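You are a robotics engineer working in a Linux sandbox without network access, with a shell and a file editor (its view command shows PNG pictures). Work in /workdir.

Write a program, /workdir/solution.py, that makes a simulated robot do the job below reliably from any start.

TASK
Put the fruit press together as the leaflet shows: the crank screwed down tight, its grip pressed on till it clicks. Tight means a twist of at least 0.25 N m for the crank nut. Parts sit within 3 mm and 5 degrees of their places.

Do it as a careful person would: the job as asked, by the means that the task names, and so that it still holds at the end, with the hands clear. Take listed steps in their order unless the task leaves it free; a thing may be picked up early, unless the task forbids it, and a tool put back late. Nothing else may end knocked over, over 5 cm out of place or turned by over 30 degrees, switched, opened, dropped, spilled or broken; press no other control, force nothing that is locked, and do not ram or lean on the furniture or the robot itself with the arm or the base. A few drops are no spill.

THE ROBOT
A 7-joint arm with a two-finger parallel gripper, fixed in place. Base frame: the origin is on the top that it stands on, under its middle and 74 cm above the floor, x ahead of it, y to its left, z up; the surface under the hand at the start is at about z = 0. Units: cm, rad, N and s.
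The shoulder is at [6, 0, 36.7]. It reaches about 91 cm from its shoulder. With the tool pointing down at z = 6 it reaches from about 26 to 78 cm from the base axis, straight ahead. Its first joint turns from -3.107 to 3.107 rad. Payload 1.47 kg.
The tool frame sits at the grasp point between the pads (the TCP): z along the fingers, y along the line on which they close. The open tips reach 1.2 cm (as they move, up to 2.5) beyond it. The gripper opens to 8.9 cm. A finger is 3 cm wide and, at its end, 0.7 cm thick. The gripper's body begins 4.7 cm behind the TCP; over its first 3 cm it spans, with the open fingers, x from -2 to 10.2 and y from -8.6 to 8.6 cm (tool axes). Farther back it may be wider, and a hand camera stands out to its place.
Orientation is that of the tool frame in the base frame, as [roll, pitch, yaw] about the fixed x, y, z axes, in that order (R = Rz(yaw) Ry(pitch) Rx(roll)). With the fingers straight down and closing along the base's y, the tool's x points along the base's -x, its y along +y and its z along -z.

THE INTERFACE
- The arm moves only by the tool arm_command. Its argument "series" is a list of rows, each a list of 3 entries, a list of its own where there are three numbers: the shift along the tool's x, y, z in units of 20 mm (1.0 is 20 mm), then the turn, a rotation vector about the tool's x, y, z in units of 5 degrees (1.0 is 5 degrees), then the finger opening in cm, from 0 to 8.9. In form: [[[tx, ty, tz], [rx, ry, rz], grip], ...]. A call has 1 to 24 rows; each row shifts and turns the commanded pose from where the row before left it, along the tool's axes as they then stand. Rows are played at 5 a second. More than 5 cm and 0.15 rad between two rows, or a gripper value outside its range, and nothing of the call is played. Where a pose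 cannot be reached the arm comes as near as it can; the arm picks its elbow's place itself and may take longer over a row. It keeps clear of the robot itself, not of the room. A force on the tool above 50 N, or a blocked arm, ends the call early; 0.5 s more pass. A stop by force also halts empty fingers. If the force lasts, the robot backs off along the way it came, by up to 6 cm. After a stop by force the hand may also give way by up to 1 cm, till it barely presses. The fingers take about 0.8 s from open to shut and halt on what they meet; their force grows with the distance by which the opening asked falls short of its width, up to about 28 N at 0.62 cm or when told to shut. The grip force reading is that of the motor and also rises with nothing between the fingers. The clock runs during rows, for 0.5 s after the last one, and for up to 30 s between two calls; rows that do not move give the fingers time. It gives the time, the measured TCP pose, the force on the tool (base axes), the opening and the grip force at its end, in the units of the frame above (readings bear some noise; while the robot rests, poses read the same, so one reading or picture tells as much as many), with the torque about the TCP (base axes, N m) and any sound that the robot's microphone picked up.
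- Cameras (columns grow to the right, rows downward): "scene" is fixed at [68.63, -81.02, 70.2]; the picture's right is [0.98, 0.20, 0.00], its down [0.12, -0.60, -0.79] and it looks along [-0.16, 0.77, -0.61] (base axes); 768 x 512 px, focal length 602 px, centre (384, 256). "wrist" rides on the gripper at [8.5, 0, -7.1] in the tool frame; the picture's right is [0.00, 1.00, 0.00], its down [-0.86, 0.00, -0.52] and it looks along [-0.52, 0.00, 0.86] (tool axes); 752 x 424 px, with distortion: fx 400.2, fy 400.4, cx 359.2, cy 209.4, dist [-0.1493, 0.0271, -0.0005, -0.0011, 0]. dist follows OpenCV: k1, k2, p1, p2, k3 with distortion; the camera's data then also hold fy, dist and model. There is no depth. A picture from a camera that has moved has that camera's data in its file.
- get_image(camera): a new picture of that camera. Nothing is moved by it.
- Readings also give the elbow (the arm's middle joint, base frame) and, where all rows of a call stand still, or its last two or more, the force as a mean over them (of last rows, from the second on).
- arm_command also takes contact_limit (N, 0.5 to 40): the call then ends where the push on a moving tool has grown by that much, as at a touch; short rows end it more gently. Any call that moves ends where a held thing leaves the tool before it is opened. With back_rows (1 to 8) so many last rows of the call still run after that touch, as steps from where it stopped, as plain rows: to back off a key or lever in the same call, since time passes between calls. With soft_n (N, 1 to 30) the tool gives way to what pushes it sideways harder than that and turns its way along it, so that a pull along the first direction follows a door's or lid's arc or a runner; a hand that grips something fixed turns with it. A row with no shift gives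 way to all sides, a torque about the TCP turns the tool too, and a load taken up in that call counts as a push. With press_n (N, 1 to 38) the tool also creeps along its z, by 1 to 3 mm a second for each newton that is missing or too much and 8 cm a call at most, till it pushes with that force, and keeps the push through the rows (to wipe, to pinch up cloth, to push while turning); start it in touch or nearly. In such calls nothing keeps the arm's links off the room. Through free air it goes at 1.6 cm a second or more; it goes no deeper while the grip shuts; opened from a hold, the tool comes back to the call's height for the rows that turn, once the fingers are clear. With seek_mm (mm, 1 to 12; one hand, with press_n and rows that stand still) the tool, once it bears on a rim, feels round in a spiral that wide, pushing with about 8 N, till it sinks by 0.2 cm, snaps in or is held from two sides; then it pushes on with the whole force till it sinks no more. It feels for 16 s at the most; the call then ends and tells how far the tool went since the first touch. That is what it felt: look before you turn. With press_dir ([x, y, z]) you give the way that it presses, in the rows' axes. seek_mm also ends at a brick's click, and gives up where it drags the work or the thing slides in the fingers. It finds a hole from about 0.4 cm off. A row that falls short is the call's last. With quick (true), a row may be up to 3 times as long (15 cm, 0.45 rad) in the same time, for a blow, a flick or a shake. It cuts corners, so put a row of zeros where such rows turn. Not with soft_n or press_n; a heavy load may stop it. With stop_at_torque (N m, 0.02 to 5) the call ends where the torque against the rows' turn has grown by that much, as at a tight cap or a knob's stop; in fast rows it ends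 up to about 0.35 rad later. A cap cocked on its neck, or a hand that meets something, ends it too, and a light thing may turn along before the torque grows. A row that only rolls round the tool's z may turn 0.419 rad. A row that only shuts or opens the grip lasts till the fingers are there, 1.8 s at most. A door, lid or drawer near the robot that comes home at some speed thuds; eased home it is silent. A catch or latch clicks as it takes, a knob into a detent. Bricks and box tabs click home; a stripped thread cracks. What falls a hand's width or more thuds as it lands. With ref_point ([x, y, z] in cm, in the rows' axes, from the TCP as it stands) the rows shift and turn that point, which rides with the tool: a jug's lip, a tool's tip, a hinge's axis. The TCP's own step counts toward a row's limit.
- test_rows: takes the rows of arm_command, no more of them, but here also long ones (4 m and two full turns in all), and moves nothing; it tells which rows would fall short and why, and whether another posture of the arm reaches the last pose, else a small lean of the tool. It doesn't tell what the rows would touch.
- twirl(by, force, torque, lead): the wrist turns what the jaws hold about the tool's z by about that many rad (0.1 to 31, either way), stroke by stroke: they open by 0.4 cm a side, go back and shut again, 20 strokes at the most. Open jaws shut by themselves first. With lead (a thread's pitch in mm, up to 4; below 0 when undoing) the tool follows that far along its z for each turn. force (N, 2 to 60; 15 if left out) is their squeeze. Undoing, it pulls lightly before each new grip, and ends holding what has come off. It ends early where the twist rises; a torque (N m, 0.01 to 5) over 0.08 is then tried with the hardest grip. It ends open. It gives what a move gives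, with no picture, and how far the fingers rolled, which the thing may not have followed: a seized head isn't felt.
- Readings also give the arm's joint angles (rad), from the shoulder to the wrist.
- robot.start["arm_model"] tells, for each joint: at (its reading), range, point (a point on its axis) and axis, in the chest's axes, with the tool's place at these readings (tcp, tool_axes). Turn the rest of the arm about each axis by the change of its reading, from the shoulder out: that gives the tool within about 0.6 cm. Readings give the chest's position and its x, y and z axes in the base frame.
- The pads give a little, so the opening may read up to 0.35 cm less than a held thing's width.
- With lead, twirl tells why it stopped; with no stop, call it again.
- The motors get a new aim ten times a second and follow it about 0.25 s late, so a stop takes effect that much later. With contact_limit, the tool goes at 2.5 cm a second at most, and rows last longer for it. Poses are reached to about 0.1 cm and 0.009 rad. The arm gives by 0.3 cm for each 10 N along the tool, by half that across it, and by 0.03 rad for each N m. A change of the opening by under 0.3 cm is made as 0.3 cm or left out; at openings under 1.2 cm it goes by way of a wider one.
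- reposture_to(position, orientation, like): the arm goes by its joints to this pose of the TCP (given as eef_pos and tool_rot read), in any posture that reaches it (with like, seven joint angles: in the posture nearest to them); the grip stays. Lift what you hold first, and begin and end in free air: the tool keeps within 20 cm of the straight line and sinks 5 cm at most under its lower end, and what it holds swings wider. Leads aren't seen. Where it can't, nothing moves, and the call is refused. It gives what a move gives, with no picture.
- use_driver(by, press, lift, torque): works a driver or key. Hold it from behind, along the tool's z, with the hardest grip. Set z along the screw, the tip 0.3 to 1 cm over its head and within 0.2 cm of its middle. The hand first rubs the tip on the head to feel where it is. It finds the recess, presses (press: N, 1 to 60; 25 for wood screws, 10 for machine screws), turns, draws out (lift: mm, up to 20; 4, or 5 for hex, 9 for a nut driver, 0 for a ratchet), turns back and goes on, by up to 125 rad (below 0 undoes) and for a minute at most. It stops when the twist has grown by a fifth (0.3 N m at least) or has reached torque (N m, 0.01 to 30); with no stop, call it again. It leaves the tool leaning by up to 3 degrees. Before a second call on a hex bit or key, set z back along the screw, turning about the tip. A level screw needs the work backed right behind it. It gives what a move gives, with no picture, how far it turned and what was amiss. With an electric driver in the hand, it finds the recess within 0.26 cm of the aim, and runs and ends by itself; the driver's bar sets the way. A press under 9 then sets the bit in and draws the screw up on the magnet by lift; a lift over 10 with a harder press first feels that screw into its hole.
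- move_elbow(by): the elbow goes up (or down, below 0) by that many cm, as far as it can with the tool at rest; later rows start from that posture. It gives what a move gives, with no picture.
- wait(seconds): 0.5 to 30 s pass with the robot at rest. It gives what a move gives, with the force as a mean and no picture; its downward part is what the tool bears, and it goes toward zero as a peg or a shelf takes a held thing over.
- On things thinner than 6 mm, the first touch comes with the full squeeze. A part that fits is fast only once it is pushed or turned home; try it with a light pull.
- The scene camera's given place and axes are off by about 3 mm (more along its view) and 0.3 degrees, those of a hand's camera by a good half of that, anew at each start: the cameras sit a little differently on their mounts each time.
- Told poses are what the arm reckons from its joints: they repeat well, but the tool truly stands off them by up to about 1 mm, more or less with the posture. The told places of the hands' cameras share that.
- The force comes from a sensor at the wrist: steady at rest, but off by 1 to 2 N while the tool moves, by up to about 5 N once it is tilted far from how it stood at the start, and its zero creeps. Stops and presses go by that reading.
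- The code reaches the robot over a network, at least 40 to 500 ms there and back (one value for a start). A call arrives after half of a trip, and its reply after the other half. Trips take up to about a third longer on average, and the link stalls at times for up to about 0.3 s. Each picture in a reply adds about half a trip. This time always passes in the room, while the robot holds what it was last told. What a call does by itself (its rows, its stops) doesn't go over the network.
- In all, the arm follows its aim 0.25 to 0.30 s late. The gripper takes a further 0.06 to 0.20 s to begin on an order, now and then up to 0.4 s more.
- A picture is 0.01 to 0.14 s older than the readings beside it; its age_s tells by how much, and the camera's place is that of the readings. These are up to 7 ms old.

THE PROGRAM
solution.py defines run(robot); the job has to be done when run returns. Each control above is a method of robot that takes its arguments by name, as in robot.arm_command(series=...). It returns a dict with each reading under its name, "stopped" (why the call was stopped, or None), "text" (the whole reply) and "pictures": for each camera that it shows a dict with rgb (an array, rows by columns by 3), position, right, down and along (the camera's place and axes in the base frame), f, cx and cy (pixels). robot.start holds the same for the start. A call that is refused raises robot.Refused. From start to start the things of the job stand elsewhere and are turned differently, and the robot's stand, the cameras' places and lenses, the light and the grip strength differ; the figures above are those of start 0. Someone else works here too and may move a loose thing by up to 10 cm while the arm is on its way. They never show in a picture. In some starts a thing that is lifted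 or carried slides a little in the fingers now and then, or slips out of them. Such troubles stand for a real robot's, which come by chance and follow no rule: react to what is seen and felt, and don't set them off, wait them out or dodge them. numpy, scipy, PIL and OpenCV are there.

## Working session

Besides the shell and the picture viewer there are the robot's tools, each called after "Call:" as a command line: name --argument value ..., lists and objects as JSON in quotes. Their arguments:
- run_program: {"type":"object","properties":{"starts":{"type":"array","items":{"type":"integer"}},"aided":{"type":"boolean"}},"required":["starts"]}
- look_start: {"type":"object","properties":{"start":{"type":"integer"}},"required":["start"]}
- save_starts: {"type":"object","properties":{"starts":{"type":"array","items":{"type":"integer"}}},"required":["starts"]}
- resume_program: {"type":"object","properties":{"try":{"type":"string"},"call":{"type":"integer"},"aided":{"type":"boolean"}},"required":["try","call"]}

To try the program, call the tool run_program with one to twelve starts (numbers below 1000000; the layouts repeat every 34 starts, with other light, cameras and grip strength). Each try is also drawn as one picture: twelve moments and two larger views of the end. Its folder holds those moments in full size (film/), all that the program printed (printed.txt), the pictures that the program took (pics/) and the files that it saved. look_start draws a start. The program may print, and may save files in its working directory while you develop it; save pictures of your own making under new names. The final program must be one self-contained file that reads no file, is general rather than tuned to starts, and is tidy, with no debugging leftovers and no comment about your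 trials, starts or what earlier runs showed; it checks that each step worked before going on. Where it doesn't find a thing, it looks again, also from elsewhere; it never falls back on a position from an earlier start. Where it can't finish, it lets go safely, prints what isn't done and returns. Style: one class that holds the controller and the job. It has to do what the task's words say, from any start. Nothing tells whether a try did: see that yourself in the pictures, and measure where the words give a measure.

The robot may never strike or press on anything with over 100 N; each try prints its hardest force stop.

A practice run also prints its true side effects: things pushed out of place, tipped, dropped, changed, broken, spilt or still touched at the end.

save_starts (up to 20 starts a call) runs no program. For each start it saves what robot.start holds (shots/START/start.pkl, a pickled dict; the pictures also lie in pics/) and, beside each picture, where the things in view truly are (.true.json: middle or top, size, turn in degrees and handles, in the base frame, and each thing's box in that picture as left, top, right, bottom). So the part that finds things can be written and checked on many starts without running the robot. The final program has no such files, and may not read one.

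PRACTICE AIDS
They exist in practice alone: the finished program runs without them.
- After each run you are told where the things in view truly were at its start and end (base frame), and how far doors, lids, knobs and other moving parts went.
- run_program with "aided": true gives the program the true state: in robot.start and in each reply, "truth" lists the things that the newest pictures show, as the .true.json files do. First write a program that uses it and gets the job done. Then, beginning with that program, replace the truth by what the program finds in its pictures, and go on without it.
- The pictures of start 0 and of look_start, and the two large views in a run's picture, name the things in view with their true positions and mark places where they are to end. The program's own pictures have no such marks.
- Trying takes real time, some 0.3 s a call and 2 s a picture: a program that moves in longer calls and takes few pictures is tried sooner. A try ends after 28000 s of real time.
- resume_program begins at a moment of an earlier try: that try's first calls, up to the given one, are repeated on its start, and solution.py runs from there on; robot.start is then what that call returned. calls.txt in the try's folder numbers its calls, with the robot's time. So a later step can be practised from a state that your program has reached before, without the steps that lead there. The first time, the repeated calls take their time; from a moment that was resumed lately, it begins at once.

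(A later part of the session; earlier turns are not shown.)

View /workdir/dev/sheet0.png

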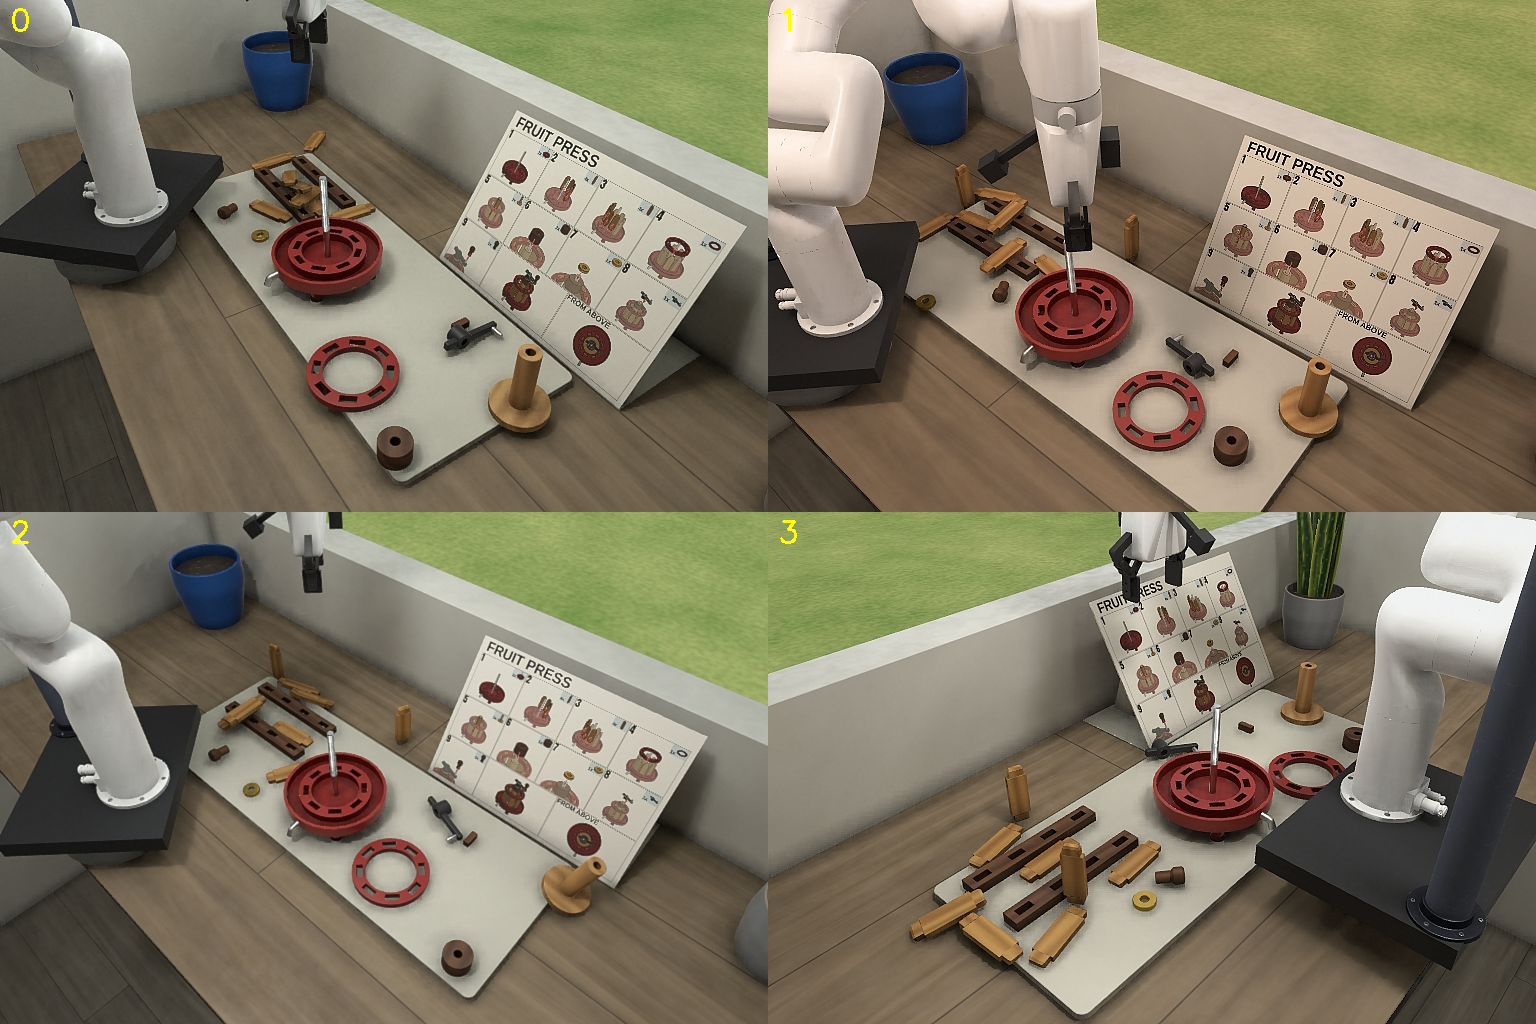

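View /workdir/dev/sheet4.png

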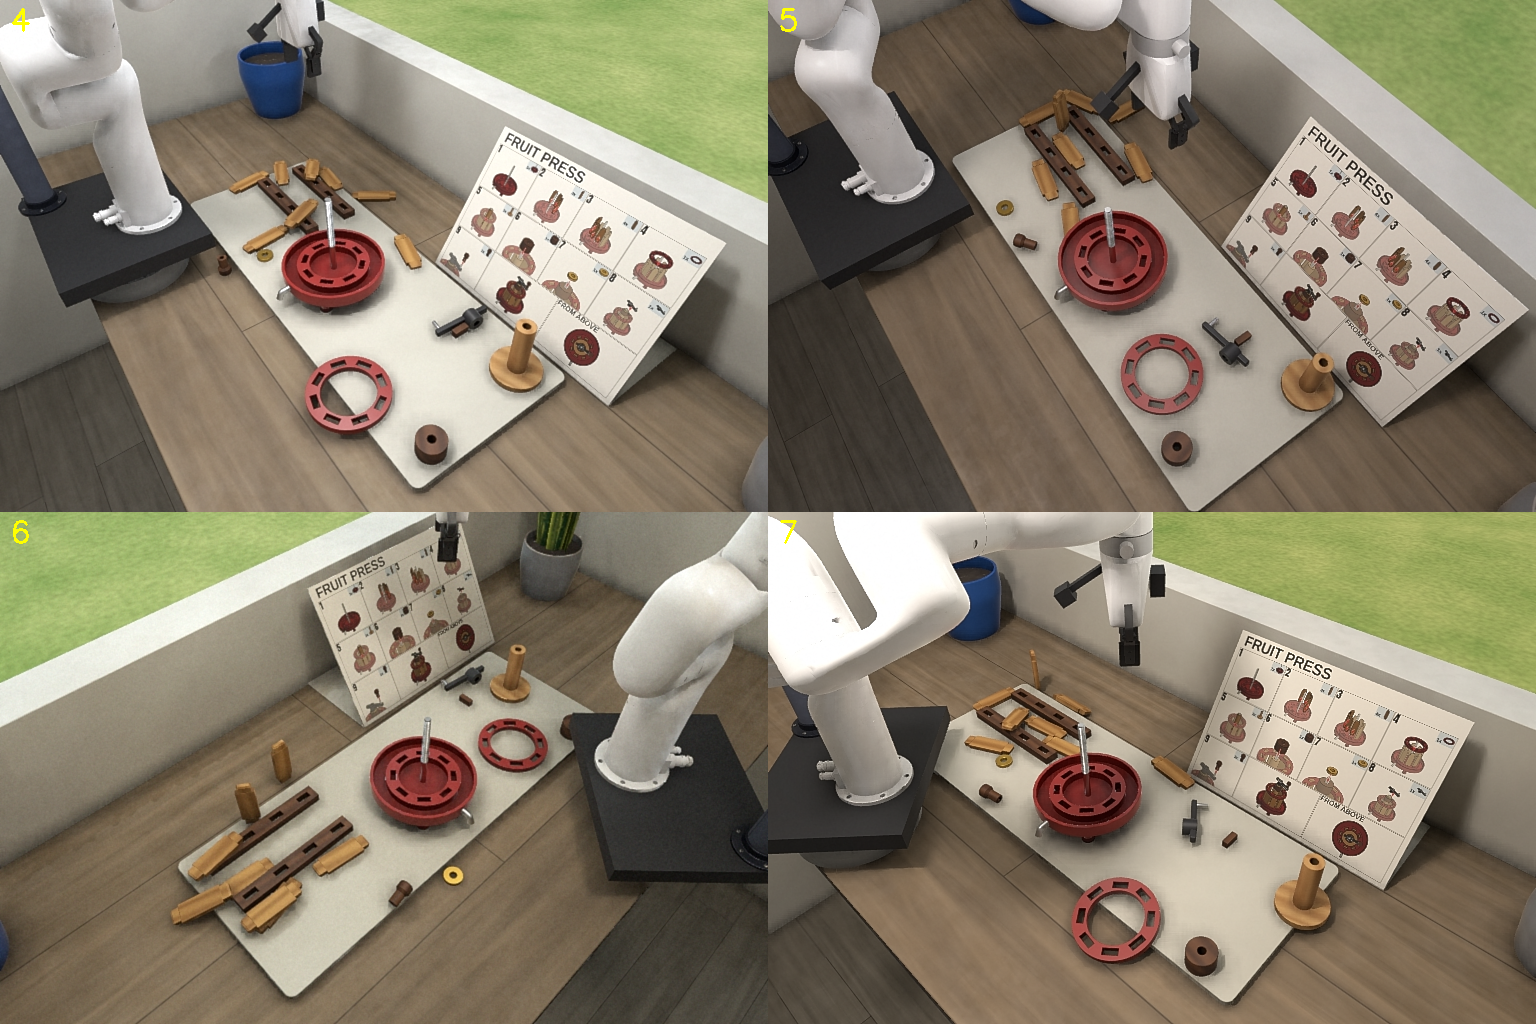

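View /workdir/dev/sheet8.png

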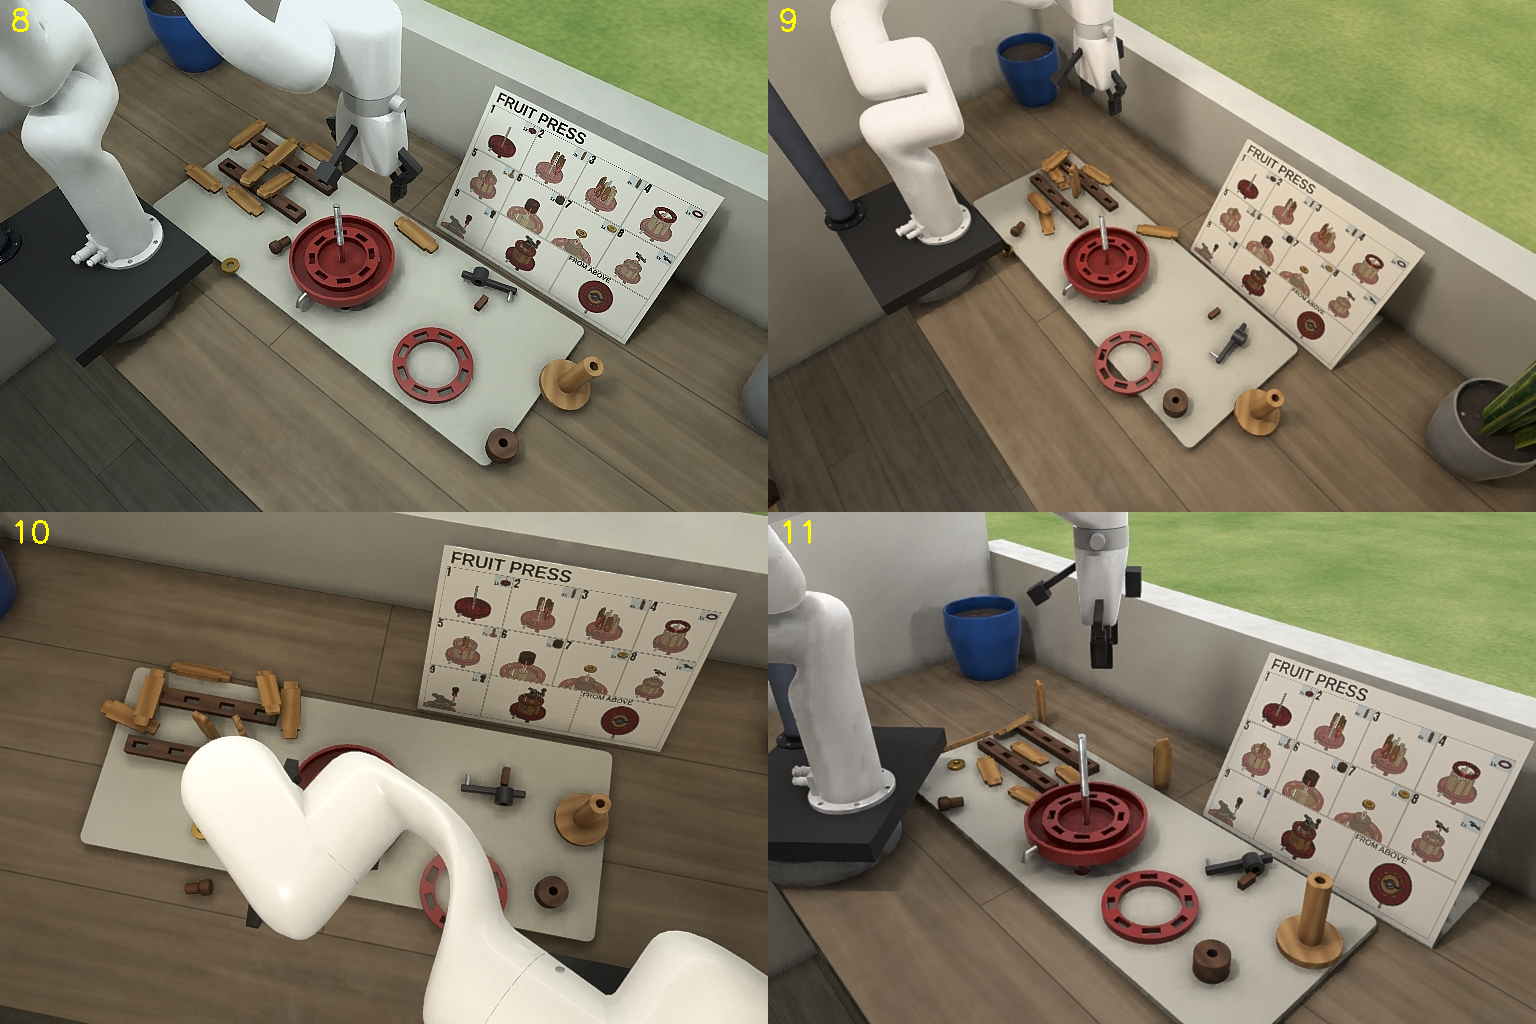

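View /workdir/dev/sheet28.png

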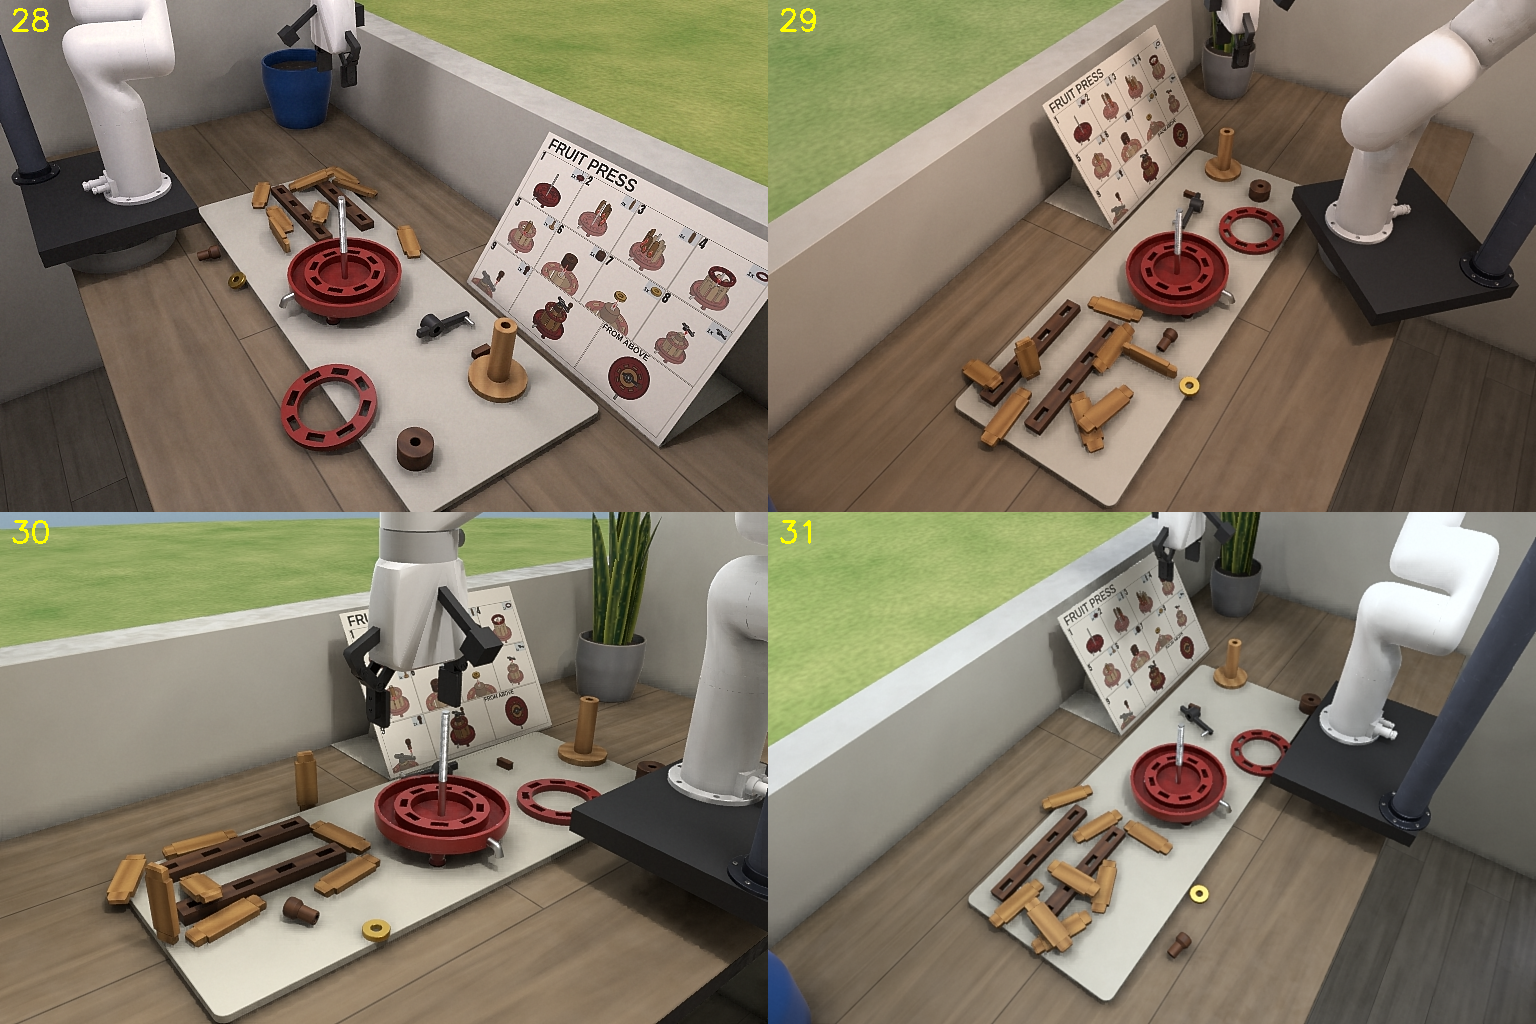

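```bash
cd /workdir; cat > dev/base.py <<'E'
import numpy as np, cv2, pickle, time
from scipy.spatial.transform import Rotation as Rot
def unit(v):
    v=np.asarray(v,float); return v/np.linalg.norm(v)
def RZ(a): return Rot.from_rotvec([0,0,a]).as_matrix()
def rv(v): return Rot.from_rotvec(v).as_matrix()
DOWN=np.diag([-1.,1,-1])
class B:
    def __init__(s,robot):
        s.r=robot; s.last=robot.start; s.grip=8.9; s.n=0; s.sync()
    def sync(s):
        s.p=np.array(s.last['eef_pos'],float); s.R=Rot.from_euler('xyz',s.last['tool_rot']).as_matrix()
    def rows(s,p,R,step=4.0,ang=0.14):
        d=p-s.p; w=Rot.from_matrix(s.R.T@R).as_rotvec()
        n=max(1,int(np.ceil(max(np.linalg.norm(d)/step,np.linalg.norm(w)/ang))))
        out=[];Rc=s.R
        for i in range(n):
            out.append([list(map(float,Rc.T@d/n/2)),list(map(float,np.degrees(w/n)/5)),s.grip]); Rc=Rc@rv(w/n)
        return out
    def move(s,p,R=None,step=4.0,**k):
        p=np.array(p,float); R=s.R if R is None else R
        rows=s.rows(p,R,step)
        for i in range(0,len(rows),24):
            s.last=s.r.arm_command(series=rows[i:i+24],**k)
            if s.last['stopped']: print('STOP',s.last['text']); break
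        s.sync()
        print('err',np.round(s.p-p,2),np.round(Rot.from_matrix(s.R@R.T).as_rotvec(),3),s.last['joint angles'],s.last['clock'],list(s.last.get('pictures',{})))
    def campose(s,target,along,up,dist):
        # tool pose whose camera looks at the target
        a=unit(along); d=-np.array(up,float); d=unit(d-a*(d@a)); r=np.cross(d,a)
        C=np.array([r,d,a]).T
        Ct=np.array([[0,1,0],[-0.8561,0,-0.5168],[-0.5168,0,0.8561]]).T
        R=C@np.linalg.inv(Ct); R=Rot.from_matrix(R).as_matrix()
        return np.array(target)-a*dist-R@np.array([8.5,0,-7.1]),R
    def snap(s,name,cam='wrist'):
        g=s.r.get_image(camera=cam); pic=g['pictures'][cam]
        pickle.dump((g,s.last['eef_pos'],s.last['tool_rot']),open(f'{name}.pkl','wb'))
        cv2.imwrite(f'{name}.png',pic['rgb'][:,:,::-1]); return g
E
cat dev/base.py > solution.py; cat >> solution.py <<'E'
def run(robot):
    b=B(robot)
    T={t['name']:t for t in robot.start['truth']}
    print(robot.start['truth'])
    b.move([40,5,37],DOWN)
    print(b.last['text'])
    # board frame, start 0
    o=np.array([44.2,1.8,0]); u=unit([1,-1,0]); v=unit([1,1,0]); z=np.array([0,0,1.])
    al=unit(v*np.cos(0.7)-z*np.sin(0.7))
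    for i,(du,h,dist) in enumerate([(24,14,36),(15,19,22),(25,19,22),(33,19,22),(33,11,24),(24,9,25),(15,9,25)]):
        p,R=b.campose(o+u*du+v*(19+h*0.35)+z*h,al,z,dist)
        b.move(p,R); g=b.snap(f'leaf{i}')
        if i==0: print(g['text'],g.keys(),g['truth'])
E
```

```text
(no output)
```

Call:
run_program --starts '[0]' --aided true

```text
start 0: the program ran to its end; ended at 15 s after 15 calls; force stops 0; side effects: none; picture: runs/004_start0/film.png
truly, at the start (base frame, cm): oak stave middle [24.8, 49.9, 0.5], turned 177.0 degrees; oak stave middle [19.4, 35.4, 1.9], turned 139.0 degrees; oak stave middle [28.9, 23.7, 3.4], turned -135.0 degrees; oak stave middle [33.0, 20.2, 1.9], turned -134.0 degrees; oak stave middle [32.1, 20.4, 3.3], turned 168.0 degrees; oak stave middle [26.1, 27.1, 3.3], turned -159.0 degrees; oak stave middle [25.7, 15.6, 1.9], turned -114.0 degrees; oak stave middle [42.0, 18.1, 1.9], turned 131.0 degrees; slotted ring middle [52.6, -22.9, 2.0], turned -173.0 degrees; pressing plunger middle [76.9, -23.9, 7.0], turned -109.0 degrees; spacer block middle [61.2, -35.1, 2.9], turned -76.0 degrees; thrust washer middle [26.7, 7.1, 1.8], turned 158.0 degrees; crank nut middle [69.3, -12.6, 2.7], turned 47.0 degrees; crank grip middle [17.6, 13.1, 2.6], turned 149.0 degrees; press pan middle [41.5, -0.9, 11.1], turned -45.0 degrees; fruit press board middle [44.2, 1.8, 1.6], turned -45.0 degrees
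truly, at the end (base frame, cm): oak stave middle [24.8, 49.9, 0.5], turned 177.0 degrees; oak stave middle [19.4, 35.4, 1.9], turned 139.0 degrees; oak stave middle [32.1, 20.4, 3.3], turned 168.0 degrees; oak stave middle [26.0, 27.2, 3.3], turned -158.0 degrees; oak stave middle [42.0, 18.1, 1.9], turned 131.0 degrees; slotted ring middle [52.6, -22.9, 2.0], turned -173.0 degrees; pressing plunger middle [76.9, -23.9, 7.0], turned -109.0 degrees; spacer block middle [61.2, -35.1, 2.9], turned -76.0 degrees; thrust washer middle [26.7, 7.1, 1.8], turned 158.0 degrees; crank nut middle [69.3, -12.6, 2.7], turned 47.0 degrees; press pan middle [41.5, -0.9, 11.1], turned -45.0 degrees; fruit press leaflet middle [83.1, 1.0, 13.3], turned -45.0 degrees; fruit press board middle [44.2, 1.8, 1.6], turned -45.0 degrees
4]}, {'name': 'oak stave', 'centre': [28.7, 23.8, 3.4], 'size': [3.3, 1.0, 10.5], 'yaw': -135.0, 'tilt': 72, 'foot_top_z': [1.3, 5.5]}, {'name': 'oak stave', 'centre': [33.0, 20.2, 1.9], 'size': [3.3, 1.0, 10.5], 'yaw': -134.0, 'tilt': 90, 'foot_top_z': [1.4, 2.4]}, {'name': 'oak stave', 'centre': [32.1, 20.4, 3.3], 'size': [3.3, 1.0, 10.5], 'yaw': 168.0, 'tilt': 81, 'foot_top_z': [1.8, 4.8]}, {'name': 'oak stave', 'centre': [26.0, 27.2, 3.3], 'size': [3.3, 1.0, 10.5], 'yaw': -158.0, 'tilt': 74, 'foot_top_z': [1.3, 5.2]}, {'name': 'oak stave', 'centre': [25.7, 15.6, 1.9], 'size': [3.3, 1.0, 10.5], 'yaw': -114.0, 'tilt': 90, 'foot_top_z': [1.4, 2.4]}, {'name': 'oak stave', 'centre': [42.0, 18.1, 1.9], 'size': [3.3, 1.0, 10.5], 'yaw': 131.0, 'tilt': 90, 'foot_top_z': [1.4, 2.4]}, {'name': 'slotted ring', 'centre': [52.6, -22.9, 2.0], 'size': [13.6, 13.6, 1.2], 'yaw': -173.0, 'tilt': 0, 'foot_top_z': [1.4, 2.6]}, {'name': 'pressing plunger', 'centre': [76.9, -23.9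, 7.0], 'size': [8.7, 8.7, 11.2], 'yaw': -109.0, 'tilt': 0, 'foot_top_z': [1.4, 12.6]}, {'name': 'spacer block', 'centre': [61.2, -35.1, 2.9], 'size': [4.8, 4.8, 3.0], 'yaw': -76.0, 'tilt': 0, 'foot_top_z': [1.4, 4.4]}, {'name': 'thrust washer', 'centre': [26.7, 7.1, 1.8], 'size': [3.4, 3.4, 0.8], 'yaw': 158.0, 'tilt': 0, 'foot_top_z': [1.4, 2.2]}, {'name': 'crank nut', 'centre': [69.3, -12.6, 2.7], 'size': [10.6, 3.0, 4.5], 'yaw': 47.0, 'tilt': 90, 'foot_top_z': [0.6, 4.8]}, {'name': 'crank grip', 'centre': [17.6, 13.1, 2.6], 'size': [2.6, 2.6, 4.2], 'yaw': 149.0, 'tilt': 81, 'foot_top_z': [0.5, 4.6]}, {'name': 'fruit press leaflet', 'centre': [83.1, 1.0, 13.3], 'size': [42.0, 19.3, 26.5], 'yaw': -45.0, 'tilt': 0, 'foot_top_z': [0.0, 26.5]}, {'name': 'press pan', 'centre': [41.5, -0.9, 11.1], 'size': [19.6, 22.2, 19.4], 'yaw': -45.0, 'tilt': 0, 'foot_top_z': [1.4, 20.8]}]
err [0.   0.09 0.01] [-0.001 -0.006  0.003] [1.696, -1.428, -1.73, 2.194, 0.853, 0.08, -2.414] 7.4 []
err [-0.06  0.08  0.  ] [-0.003  0.004  0.006] [1.855, -1.288, -1.892, 1.843, 0.763, 0.372, -2.217] 8.8 []
err [-0.04 -0.17 -0.05] [ 0.005  0.005 -0.005] [2.014, -1.318, -2.002, 1.485, 0.649, 0.569, -2.053] 10.3 []
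err [ 0.01  0.05 -0.07] [ 0.004 -0.004 -0.006] [1.951, -1.421, -2.058, 1.484, 0.628, 0.63, -2.168] 11.6 []
err [ 0.01 -0.07  0.08] [-0.003 -0.007  0.003] [1.738, -1.403, -1.995, 1.887, 0.71, 0.445, -2.358] 13.0 []
err [ 0.02 -0.08  0.05] [-0.005  0.002  0.002] [1.581, -1.461, -1.918, 2.206, 0.798, 0.227, -2.524] 14.4 []
```

```bash
cd /workdir; ls runs/004_start0 runs/004_start0/*/; head -c 1500 runs/004_start0/printed.txt | tail -c 200; grep -v "^\[{" runs/004_start0/printed.txt | cut -c1-400 | head -40; cat runs/004_start0/calls.txt | cut -c1-200
python3 - <<'E'
import cv2,numpy as np,glob
f=sorted(glob.glob('/workdir/runs/004_start0/**/leaf*.png',recursive=True));print(f)
ims=[cv2.imread(x) for x in f]
cv2.imwrite('/workdir/dev/a.png',np.vstack([np.hstack(ims[0:2]),np.hstack(ims[2:4]),np.hstack(ims[4:7:2])]))
E
```

```text
runs/004_start0:
calls.txt
film
film.png
leaf0.pkl
leaf0.png
leaf1.pkl
leaf1.png
leaf2.pkl
leaf2.png
leaf3.pkl
leaf3.png
leaf4.pkl
leaf4.png
leaf5.pkl
leaf5.png
leaf6.pkl
leaf6.png
pics
printed.txt
solution.py

runs/004_start0/film/:
00_0s.png
01_0s.png
02_6s.png
03_6s.png
04_6s.png
05_6s.png
06_12s.png
07_12s.png
08_12s.png
09_12s.png
10_15s.png
11_15s.png

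runs/004_start0/pics/:
000_scene.json
000_scene.png
000_wrist.json
000_wrist.png
004_wrist.json
004_wrist.png
006_wrist.json
006_wrist.png
008_wrist.json
008_wrist.png
010_wrist.json
010_wrist.png
013_wrist.json
013_wrist.png
015_wrist.json
015_wrist.png
017_wrist.json
017_wrist.png
_z': [1.4, 12.6]}, {'name': 'spacer block', 'centre': [61.2, -35.1, 2.9], 'size': [4.8, 4.8, 3.0], 'yaw': -76.0, 'tilt': 0, 'foot_top_z': [1.4, 4.4]}, {'name': 'thrust washer', 'centre': [26.7, 7.1, 1err [ 0.   -0.08 -0.03] [ 0.002 -0.    -0.001] [1.089, -0.663, -0.745, 2.33, -0.442, 1.354, -2.58] 1.4 []
clock: 1.4
eef_pos: [40.0, 4.92, 36.97]
tool_rot: [3.14, 0.0, 3.141]
wrist_force: [0.3, 0.1, 0.5]
moment: [-0.01, 0.05, -0.02]
gripper_width: 8.88
grasp_force: 0.0
joint angles: [1.089, -0.663, -0.745, 2.33, -0.442, 1.354, -2.58]
elbow: [2.2, -14.99, 62.19]
joints allow a turn about the tool's z of: [6.283, -1.396]
chest position: [0.0, -0.02, 36.69]
chest axes: [[1.0, -0.0001, 0.0], [0.0001, 1.0, 0.0], [0.0, 0.0, 1.0]]
err [0.02 0.06 0.02] [-0.003  0.004 -0.002] [1.478, -1.121, -1.847, 2.065, 0.721, 0.559, -2.147] 5.8 []
taken dict_keys(['stopped', 'text', 'taken', 'truth', 'pictures']) [{'name': 'oak stave', 'centre': [24.8, 49.9, 0.5], 'size': [3.3, 1.0, 10.5], 'yaw': 177.0, 'tilt': 90, 'foot_top_z': [0.0, 1.0]}, {'name': 'oak stave', 'centre': [19.4, 35.4, 1.9], 'size': [3.3, 1.0, 10.5], 'yaw': 139.0, 'tilt': 90, 'foot_top_z': [1.4, 2.4]}, {'name': 'oak stave', 'centre': [28.7, 23.8, 3.4], 'size': [3.3, 1.0, 10
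err [0.   0.09 0.01] [-0.001 -0.006  0.003] [1.696, -1.428, -1.73, 2.194, 0.853, 0.08, -2.414] 7.4 []
err [-0.06  0.08  0.  ] [-0.003  0.004  0.006] [1.855, -1.288, -1.892, 1.843, 0.763, 0.372, -2.217] 8.8 []
err [-0.04 -0.17 -0.05] [ 0.005  0.005 -0.005] [2.014, -1.318, -2.002, 1.485, 0.649, 0.569, -2.053] 10.3 []
err [ 0.01  0.05 -0.07] [ 0.004 -0.004 -0.006] [1.951, -1.421, -2.058, 1.484, 0.628, 0.63, -2.168] 11.6 []
err [ 0.01 -0.07  0.08] [-0.003 -0.007  0.003] [1.738, -1.403, -1.995, 1.887, 0.71, 0.445, -2.358] 13.0 []
err [ 0.02 -0.08  0.05] [-0.005  0.002  0.002] [1.581, -1.461, -1.918, 2.206, 0.798, 0.227, -2.524] 14.4 []
1 1.4 s arm_command
2 5.8 s arm_command
3 5.9 s get_image
4 7.4 s arm_command
5 7.5 s get_image
6 8.8 s arm_command
7 9.0 s get_image
8 10.3 s arm_command
9 10.4 s get_image
10 11.6 s arm_command
11 11.7 s get_image
12 13.0 s arm_command
13 13.1 s get_image
14 14.4 s arm_command
15 14.5 s get_image
['/workdir/runs/004_start0/leaf0.png', '/workdir/runs/004_start0/leaf1.png', '/workdir/runs/004_start0/leaf2.png', '/workdir/runs/004_start0/leaf3.png', '/workdir/runs/004_start0/leaf4.png', '/workdir/runs/004_start0/leaf5.png', '/workdir/runs/004_start0/leaf6.png']
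```

View /workdir/dev/a.png

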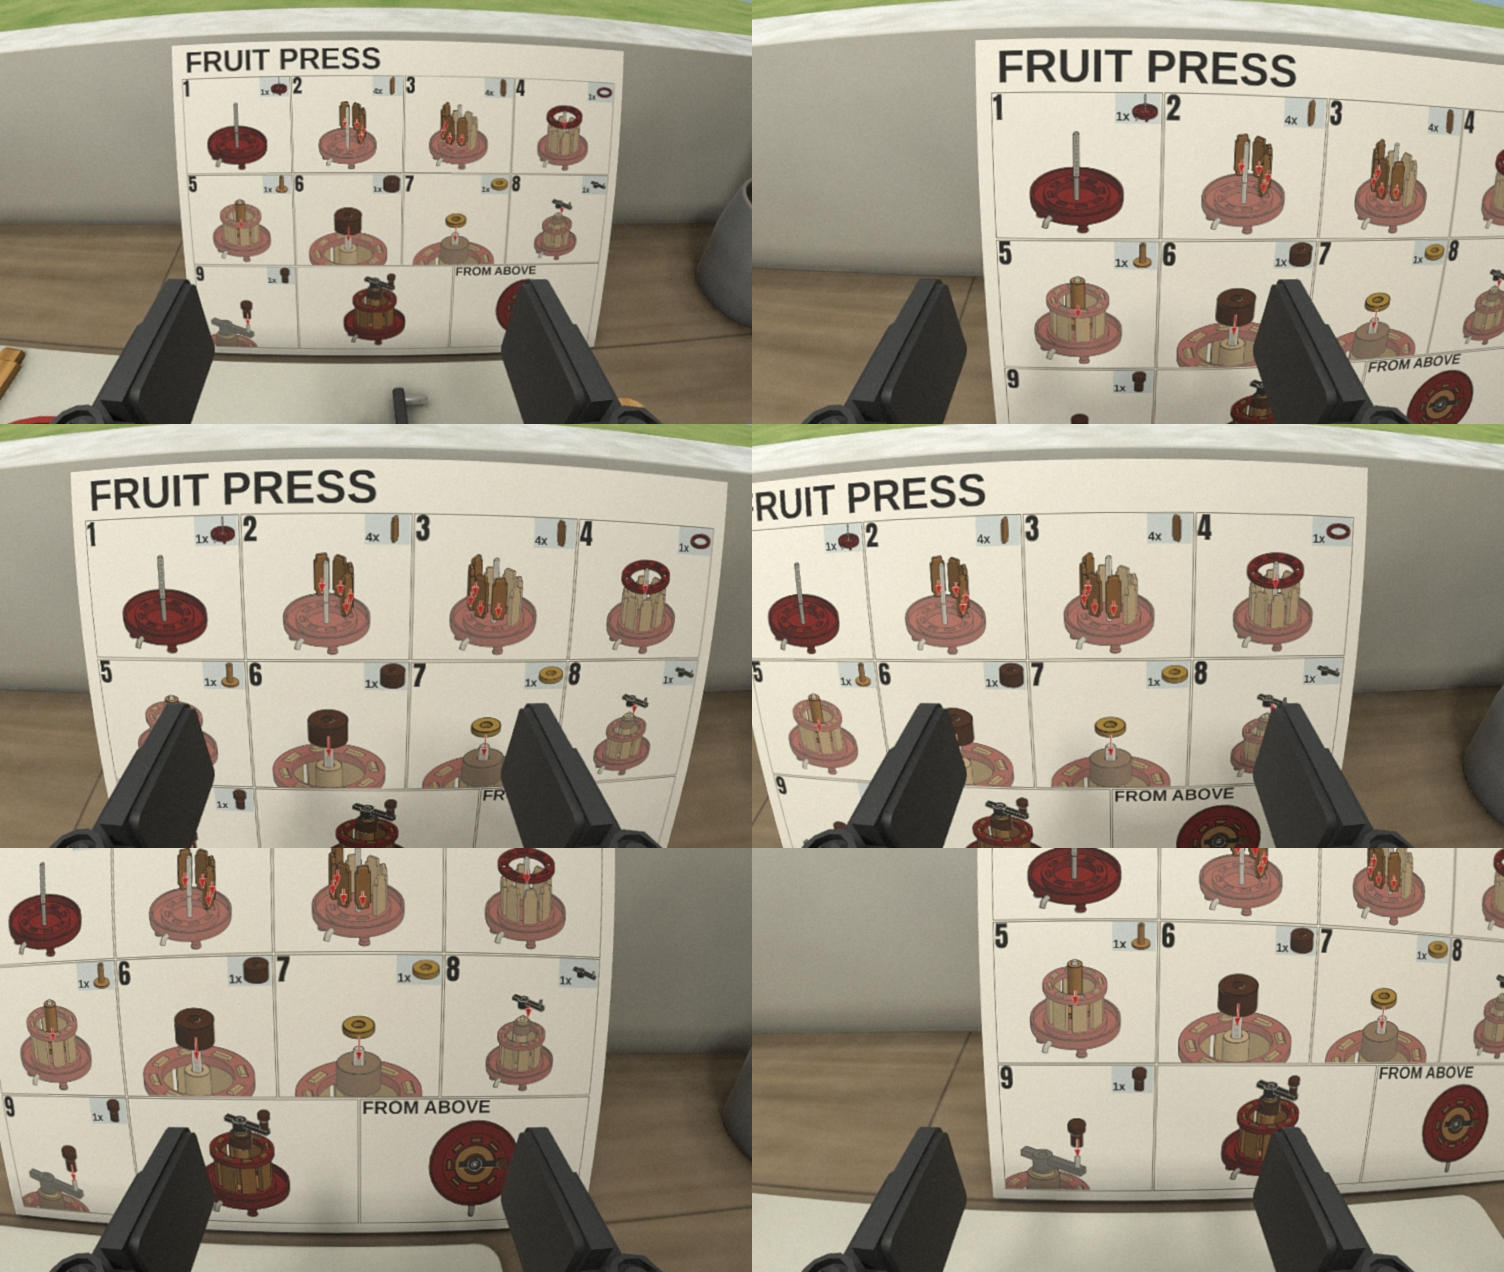

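```bash
cd /workdir; cat dev/base.py > solution.py; cat >> solution.py <<'E'
def run(robot):
    b=B(robot)
    T={t['name']:np.array(t['centre']) for t in robot.start['truth']}
    z=np.array([0,0,1.]);
    def view(name,tg,az,el,dist):
        h=np.array([np.cos(az),np.sin(az),0]); el=np.radians(el)
        p,R=b.campose(tg,h*np.cos(el)-z*np.sin(el),h*np.sin(el)+z*np.cos(el),dist)
        if np.linalg.norm(p-b.p)>12:
            b.move([b.p[0],b.p[1],max(b.p[2],30)]); b.move([p[0],p[1],max(p[2],30)],R)
        b.move(p,R); b.snap(name)
    pan=T['press pan'].copy(); pan[2]=6
    view('pan0',pan,0,88,32); view('pan1',pan+[0,0,4],0,60,30); view('pan2',pan+[0,0,4],0.8,50,30); view('pan3',pan+[0,0,4],-0.8,35,30)
    view('pan4',pan+[0,0,12],-0.8,30,20)
    for n,k in (('slotted ring','ring'),('crank nut','nut'),('spacer block','spacer'),('pressing plunger','plunger'),('thrust washer','washer'),('crank grip','grip')):
        c=T[n]; a=np.arctan2(c[1],c[0])
        d={'plunger':26,'ring':20}.get(k,17.5)
        view(k+'0',c,a,88,d); view(k+'1',c,a+0.7,55,d+1); view(k+'2',c,a-0.7,55,d+1)
    for i,c in enumerate([(33,38,2),(40,42,2),(48.4,40,2),(40,50,2)]):
        view(f'st{i}0',np.array(c),0.7,88,26); view(f'st{i}1',np.array(c),0.2,58,28)
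E
```

```text
(no output)
```

Call:
run_program --starts '[3]' --aided true

```text
start 3: the program ran to its end; ended at 87 s after 100 calls; force stops 0; side effects: none; picture: runs/005_start3/film.png
truly, at the start (base frame, cm): oak stave middle [42.0, 53.2, 1.6], turned -18.0 degrees; oak stave middle [29.8, 28.7, 1.9], turned -174.0 degrees; oak stave middle [34.1, 51.9, 1.9], turned 93.0 degrees; oak stave middle [27.7, 45.6, 1.9], turned -166.0 degrees; oak stave middle [30.8, 39.7, 6.7], turned 29.0 degrees; oak stave middle [39.9, 36.6, 1.9], turned -177.0 degrees; oak stave middle [48.4, 40.0, 1.9], turned -166.0 degrees; oak stave middle [52.8, 32.0, 5.3], turned -107.0 degrees; slotted ring middle [22.9, -8.5, 2.0], turned 96.0 degrees; pressing plunger middle [35.5, -27.2, 7.0], turned -52.0 degrees; spacer block middle [21.5, -23.4, 2.9], turned 25.0 degrees; thrust washer middle [23.6, 33.4, 1.8], turned 136.0 degrees; crank nut middle [45.2, 2.3, 2.7], turned -116.0 degrees; crank grip middle [23.6, 27.9, 2.6], turned 114.0 degrees; press pan middle [28.7, 10.0, 11.1], turned -90.0 degrees; fruit press board middle [32.5, 10.0, 1.6], turned -90.0 degrees
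truly, at the end (base frame, cm): oak stave middle [42.0, 53.2, 1.6], turned -18.0 degrees; oak stave middle [29.8, 28.7, 1.9], turned -174.0 degrees; oak stave middle [34.1, 51.9, 1.9], turned 93.0 degrees; oak stave middle [27.7, 45.6, 1.9], turned -166.0 degrees; oak stave middle [30.8, 39.7, 6.7], turned 29.0 degrees; oak stave middle [39.9, 36.6, 1.9], turned -177.0 degrees; oak stave middle [48.4, 40.0, 1.9], turned -166.0 degrees; oak stave middle [52.8, 32.0, 5.3], turned -107.0 degrees; slotted ring middle [22.9, -8.5, 2.0], turned 96.0 degrees; pressing plunger middle [35.5, -27.2, 7.0], turned -52.0 degrees; spacer block middle [21.5, -23.4, 2.9], turned 25.0 degrees; thrust washer middle [23.6, 33.4, 1.8], turned 136.0 degrees; press pan middle [28.7, 10.0, 11.1], turned -90.0 degrees; fruit press board middle [32.5, 10.0, 1.6], turned -90.0 degrees
: 0.0
joint angles: [2.032, -1.41, -2.311, 2.742, -2.99, 0.365, 0.991]
elbow: [22.61, -24.71, 37.91]
joints allow a turn about the tool's z of: [1.396, -0.349]
the forearm leant on something, up to 43 N
chest position: [0.01, -0.01, 36.7]
chest axes: [[1.0, 0.0, 0.0], [0.0, 1.0, 0.0], [0.0, 0.0, 1.0]]
hardest press of base, trunk or arm so far: 42 N
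stops so far: 1
stopped in row 6: the arm was blocked (forearm on something outside); the commanded pose is now the measured one
err [-1.72  2.38  1.79] [-0.242  0.057 -0.29 ] [2.032, -1.41, -2.311, 2.742, -2.99, 0.365, 0.991] 56.4 []
err [ 5.52 -2.85  1.52] [-0.142  0.185  0.964] [1.765, -1.658, -2.529, 2.826, -3.06, 0.565, 0.703] 57.6 []
err [ 0.51  2.7  -1.29] [ 0.235 -0.117  0.252] [1.728, -1.637, -2.524, 2.923, -3.023, 0.738, 0.737] 58.7 []
err [-0.47  0.45  0.8 ] [-0.025  0.004 -0.011] [1.864, -1.403, -2.534, 2.524, -2.862, -0.232, 0.445] 60.3 []
err [ 7.08 -5.82  0.64] [-0.043  0.02   1.328] [1.789, -1.424, -2.548, 2.566, -2.876, -0.164, 0.417] 61.4 []
err [ 0.11 -1.03 -0.73] [ 0.041  0.01  -0.027] [1.269, -0.691, -1.66, 2.932, -2.337, -0.611, 0.599] 63.4 []
err [0.   0.05 0.08] [ 0.001  0.003 -0.   ] [-0.469, -0.497, 1.203, 2.271, -2.365, -0.576, 2.707] 65.5 []
err [ 0.04 -0.02  0.03] [-0.002 -0.005 -0.001] [-1.14, -0.187, 2.025, 2.464, -2.239, -0.042, 2.491] 66.9 []
err [ 0.02 -0.05  0.04] [ 0.007  0.003 -0.001] [-0.702, -0.374, 2.372, 2.602, -1.415, 0.855, 2.819] 69.2 []
err [-0.06  0.09 -0.06] [-0.001  0.007  0.002] [-0.651, 0.344, 2.391, 2.653, -1.407, 1.386, 2.388] 70.7 []
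err [-0.02  0.03  0.12] [-0.003 -0.006 -0.   ] [-0.752, 0.773, 1.815, 2.391, -1.436, 0.852, 1.213] 72.6 []
err [ 0.01 -0.03 -0.01] [-0.    -0.007 -0.   ] [-0.459, 0.81, 1.361, 2.403, -1.878, 0.733, 1.538] 74.2 []
err [0.03 0.   0.13] [0.006 0.003 0.001] [0.288, 0.819, 1.176, 2.505, -2.023, 1.67, 2.611] 76.1 []
err [-0.05  0.06 -0.01] [-0.004  0.005  0.004] [-0.211, 0.674, 1.819, 2.539, -1.758, 1.623, 2.29] 77.7 []
err [ 0.01 -0.03 -0.03] [ 0.002  0.002 -0.002] [-0.691, 1.161, 1.759, 2.253, -1.623, 1.105, 1.021] 79.5 []
err [ 0.05 -0.06  0.05] [ 0.002 -0.002 -0.005] [-0.614, 1.255, 1.45, 2.29, -1.963, 0.984, 1.183] 81.0 []
err [0.   0.02 0.06] [-0.002 -0.002  0.007] [-0.154, 1.208, 1.286, 2.56, -2.471, 1.817, 2.257] 82.9 []
err [ 0.04 -0.01  0.02] [-0.     0.002 -0.001] [-0.255, 1.33, 1.489, 2.203, -2.0, 1.208, 1.391] 85.0 []
err [ 0.06 -0.05 -0.05] [ 0.005 -0.008 -0.   ] [0.326, 1.276, 1.281, 2.267, -2.297, 1.976, 2.342] 87.0 []
```

```bash
cd /workdir; cat > dev/tile.py <<'E'
import cv2,numpy as np,sys
def tile(files,out,cols=2,crop=None,scale=1):
    ims=[]
    for f in files:
        im=cv2.imread(f) if isinstance(f,str) else f
        if crop: im=im[crop[1]:crop[3],crop[0]:crop[2]]
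        if scale!=1: im=cv2.resize(im,None,fx=scale,fy=scale,interpolation=cv2.INTER_CUBIC if scale>1 else cv2.INTER_AREA)
        ims.append(im)
    h=max(i.shape[0] for i in ims); w=max(i.shape[1] for i in ims)
    ims=[np.pad(i,((0,h-i.shape[0]),(0,w-i.shape[1]),(0,0))) for i in ims]
    while len(ims)%cols: ims.append(np.zeros_like(ims[0]))
    cv2.imwrite(out,np.vstack([np.hstack(ims[i:i+cols]) for i in range(0,len(ims),cols)]))
E
cd dev; python3 -c "
from tile import *
d='../runs/005_start3/'
tile([d+x+'.png' for x in 'pan0 pan1 pan3 pan4 ring0 st00'.split()],'a.png')
tile([d+x+'.png' for x in 'nut0 nut1 nut2 spacer0 spacer1 plunger1 washer1 grip0 grip1 grip2 washer0 plunger0'.split()],'b.png',4,(235,85,485,335),1.5)
"
```

```text
(no output)
```

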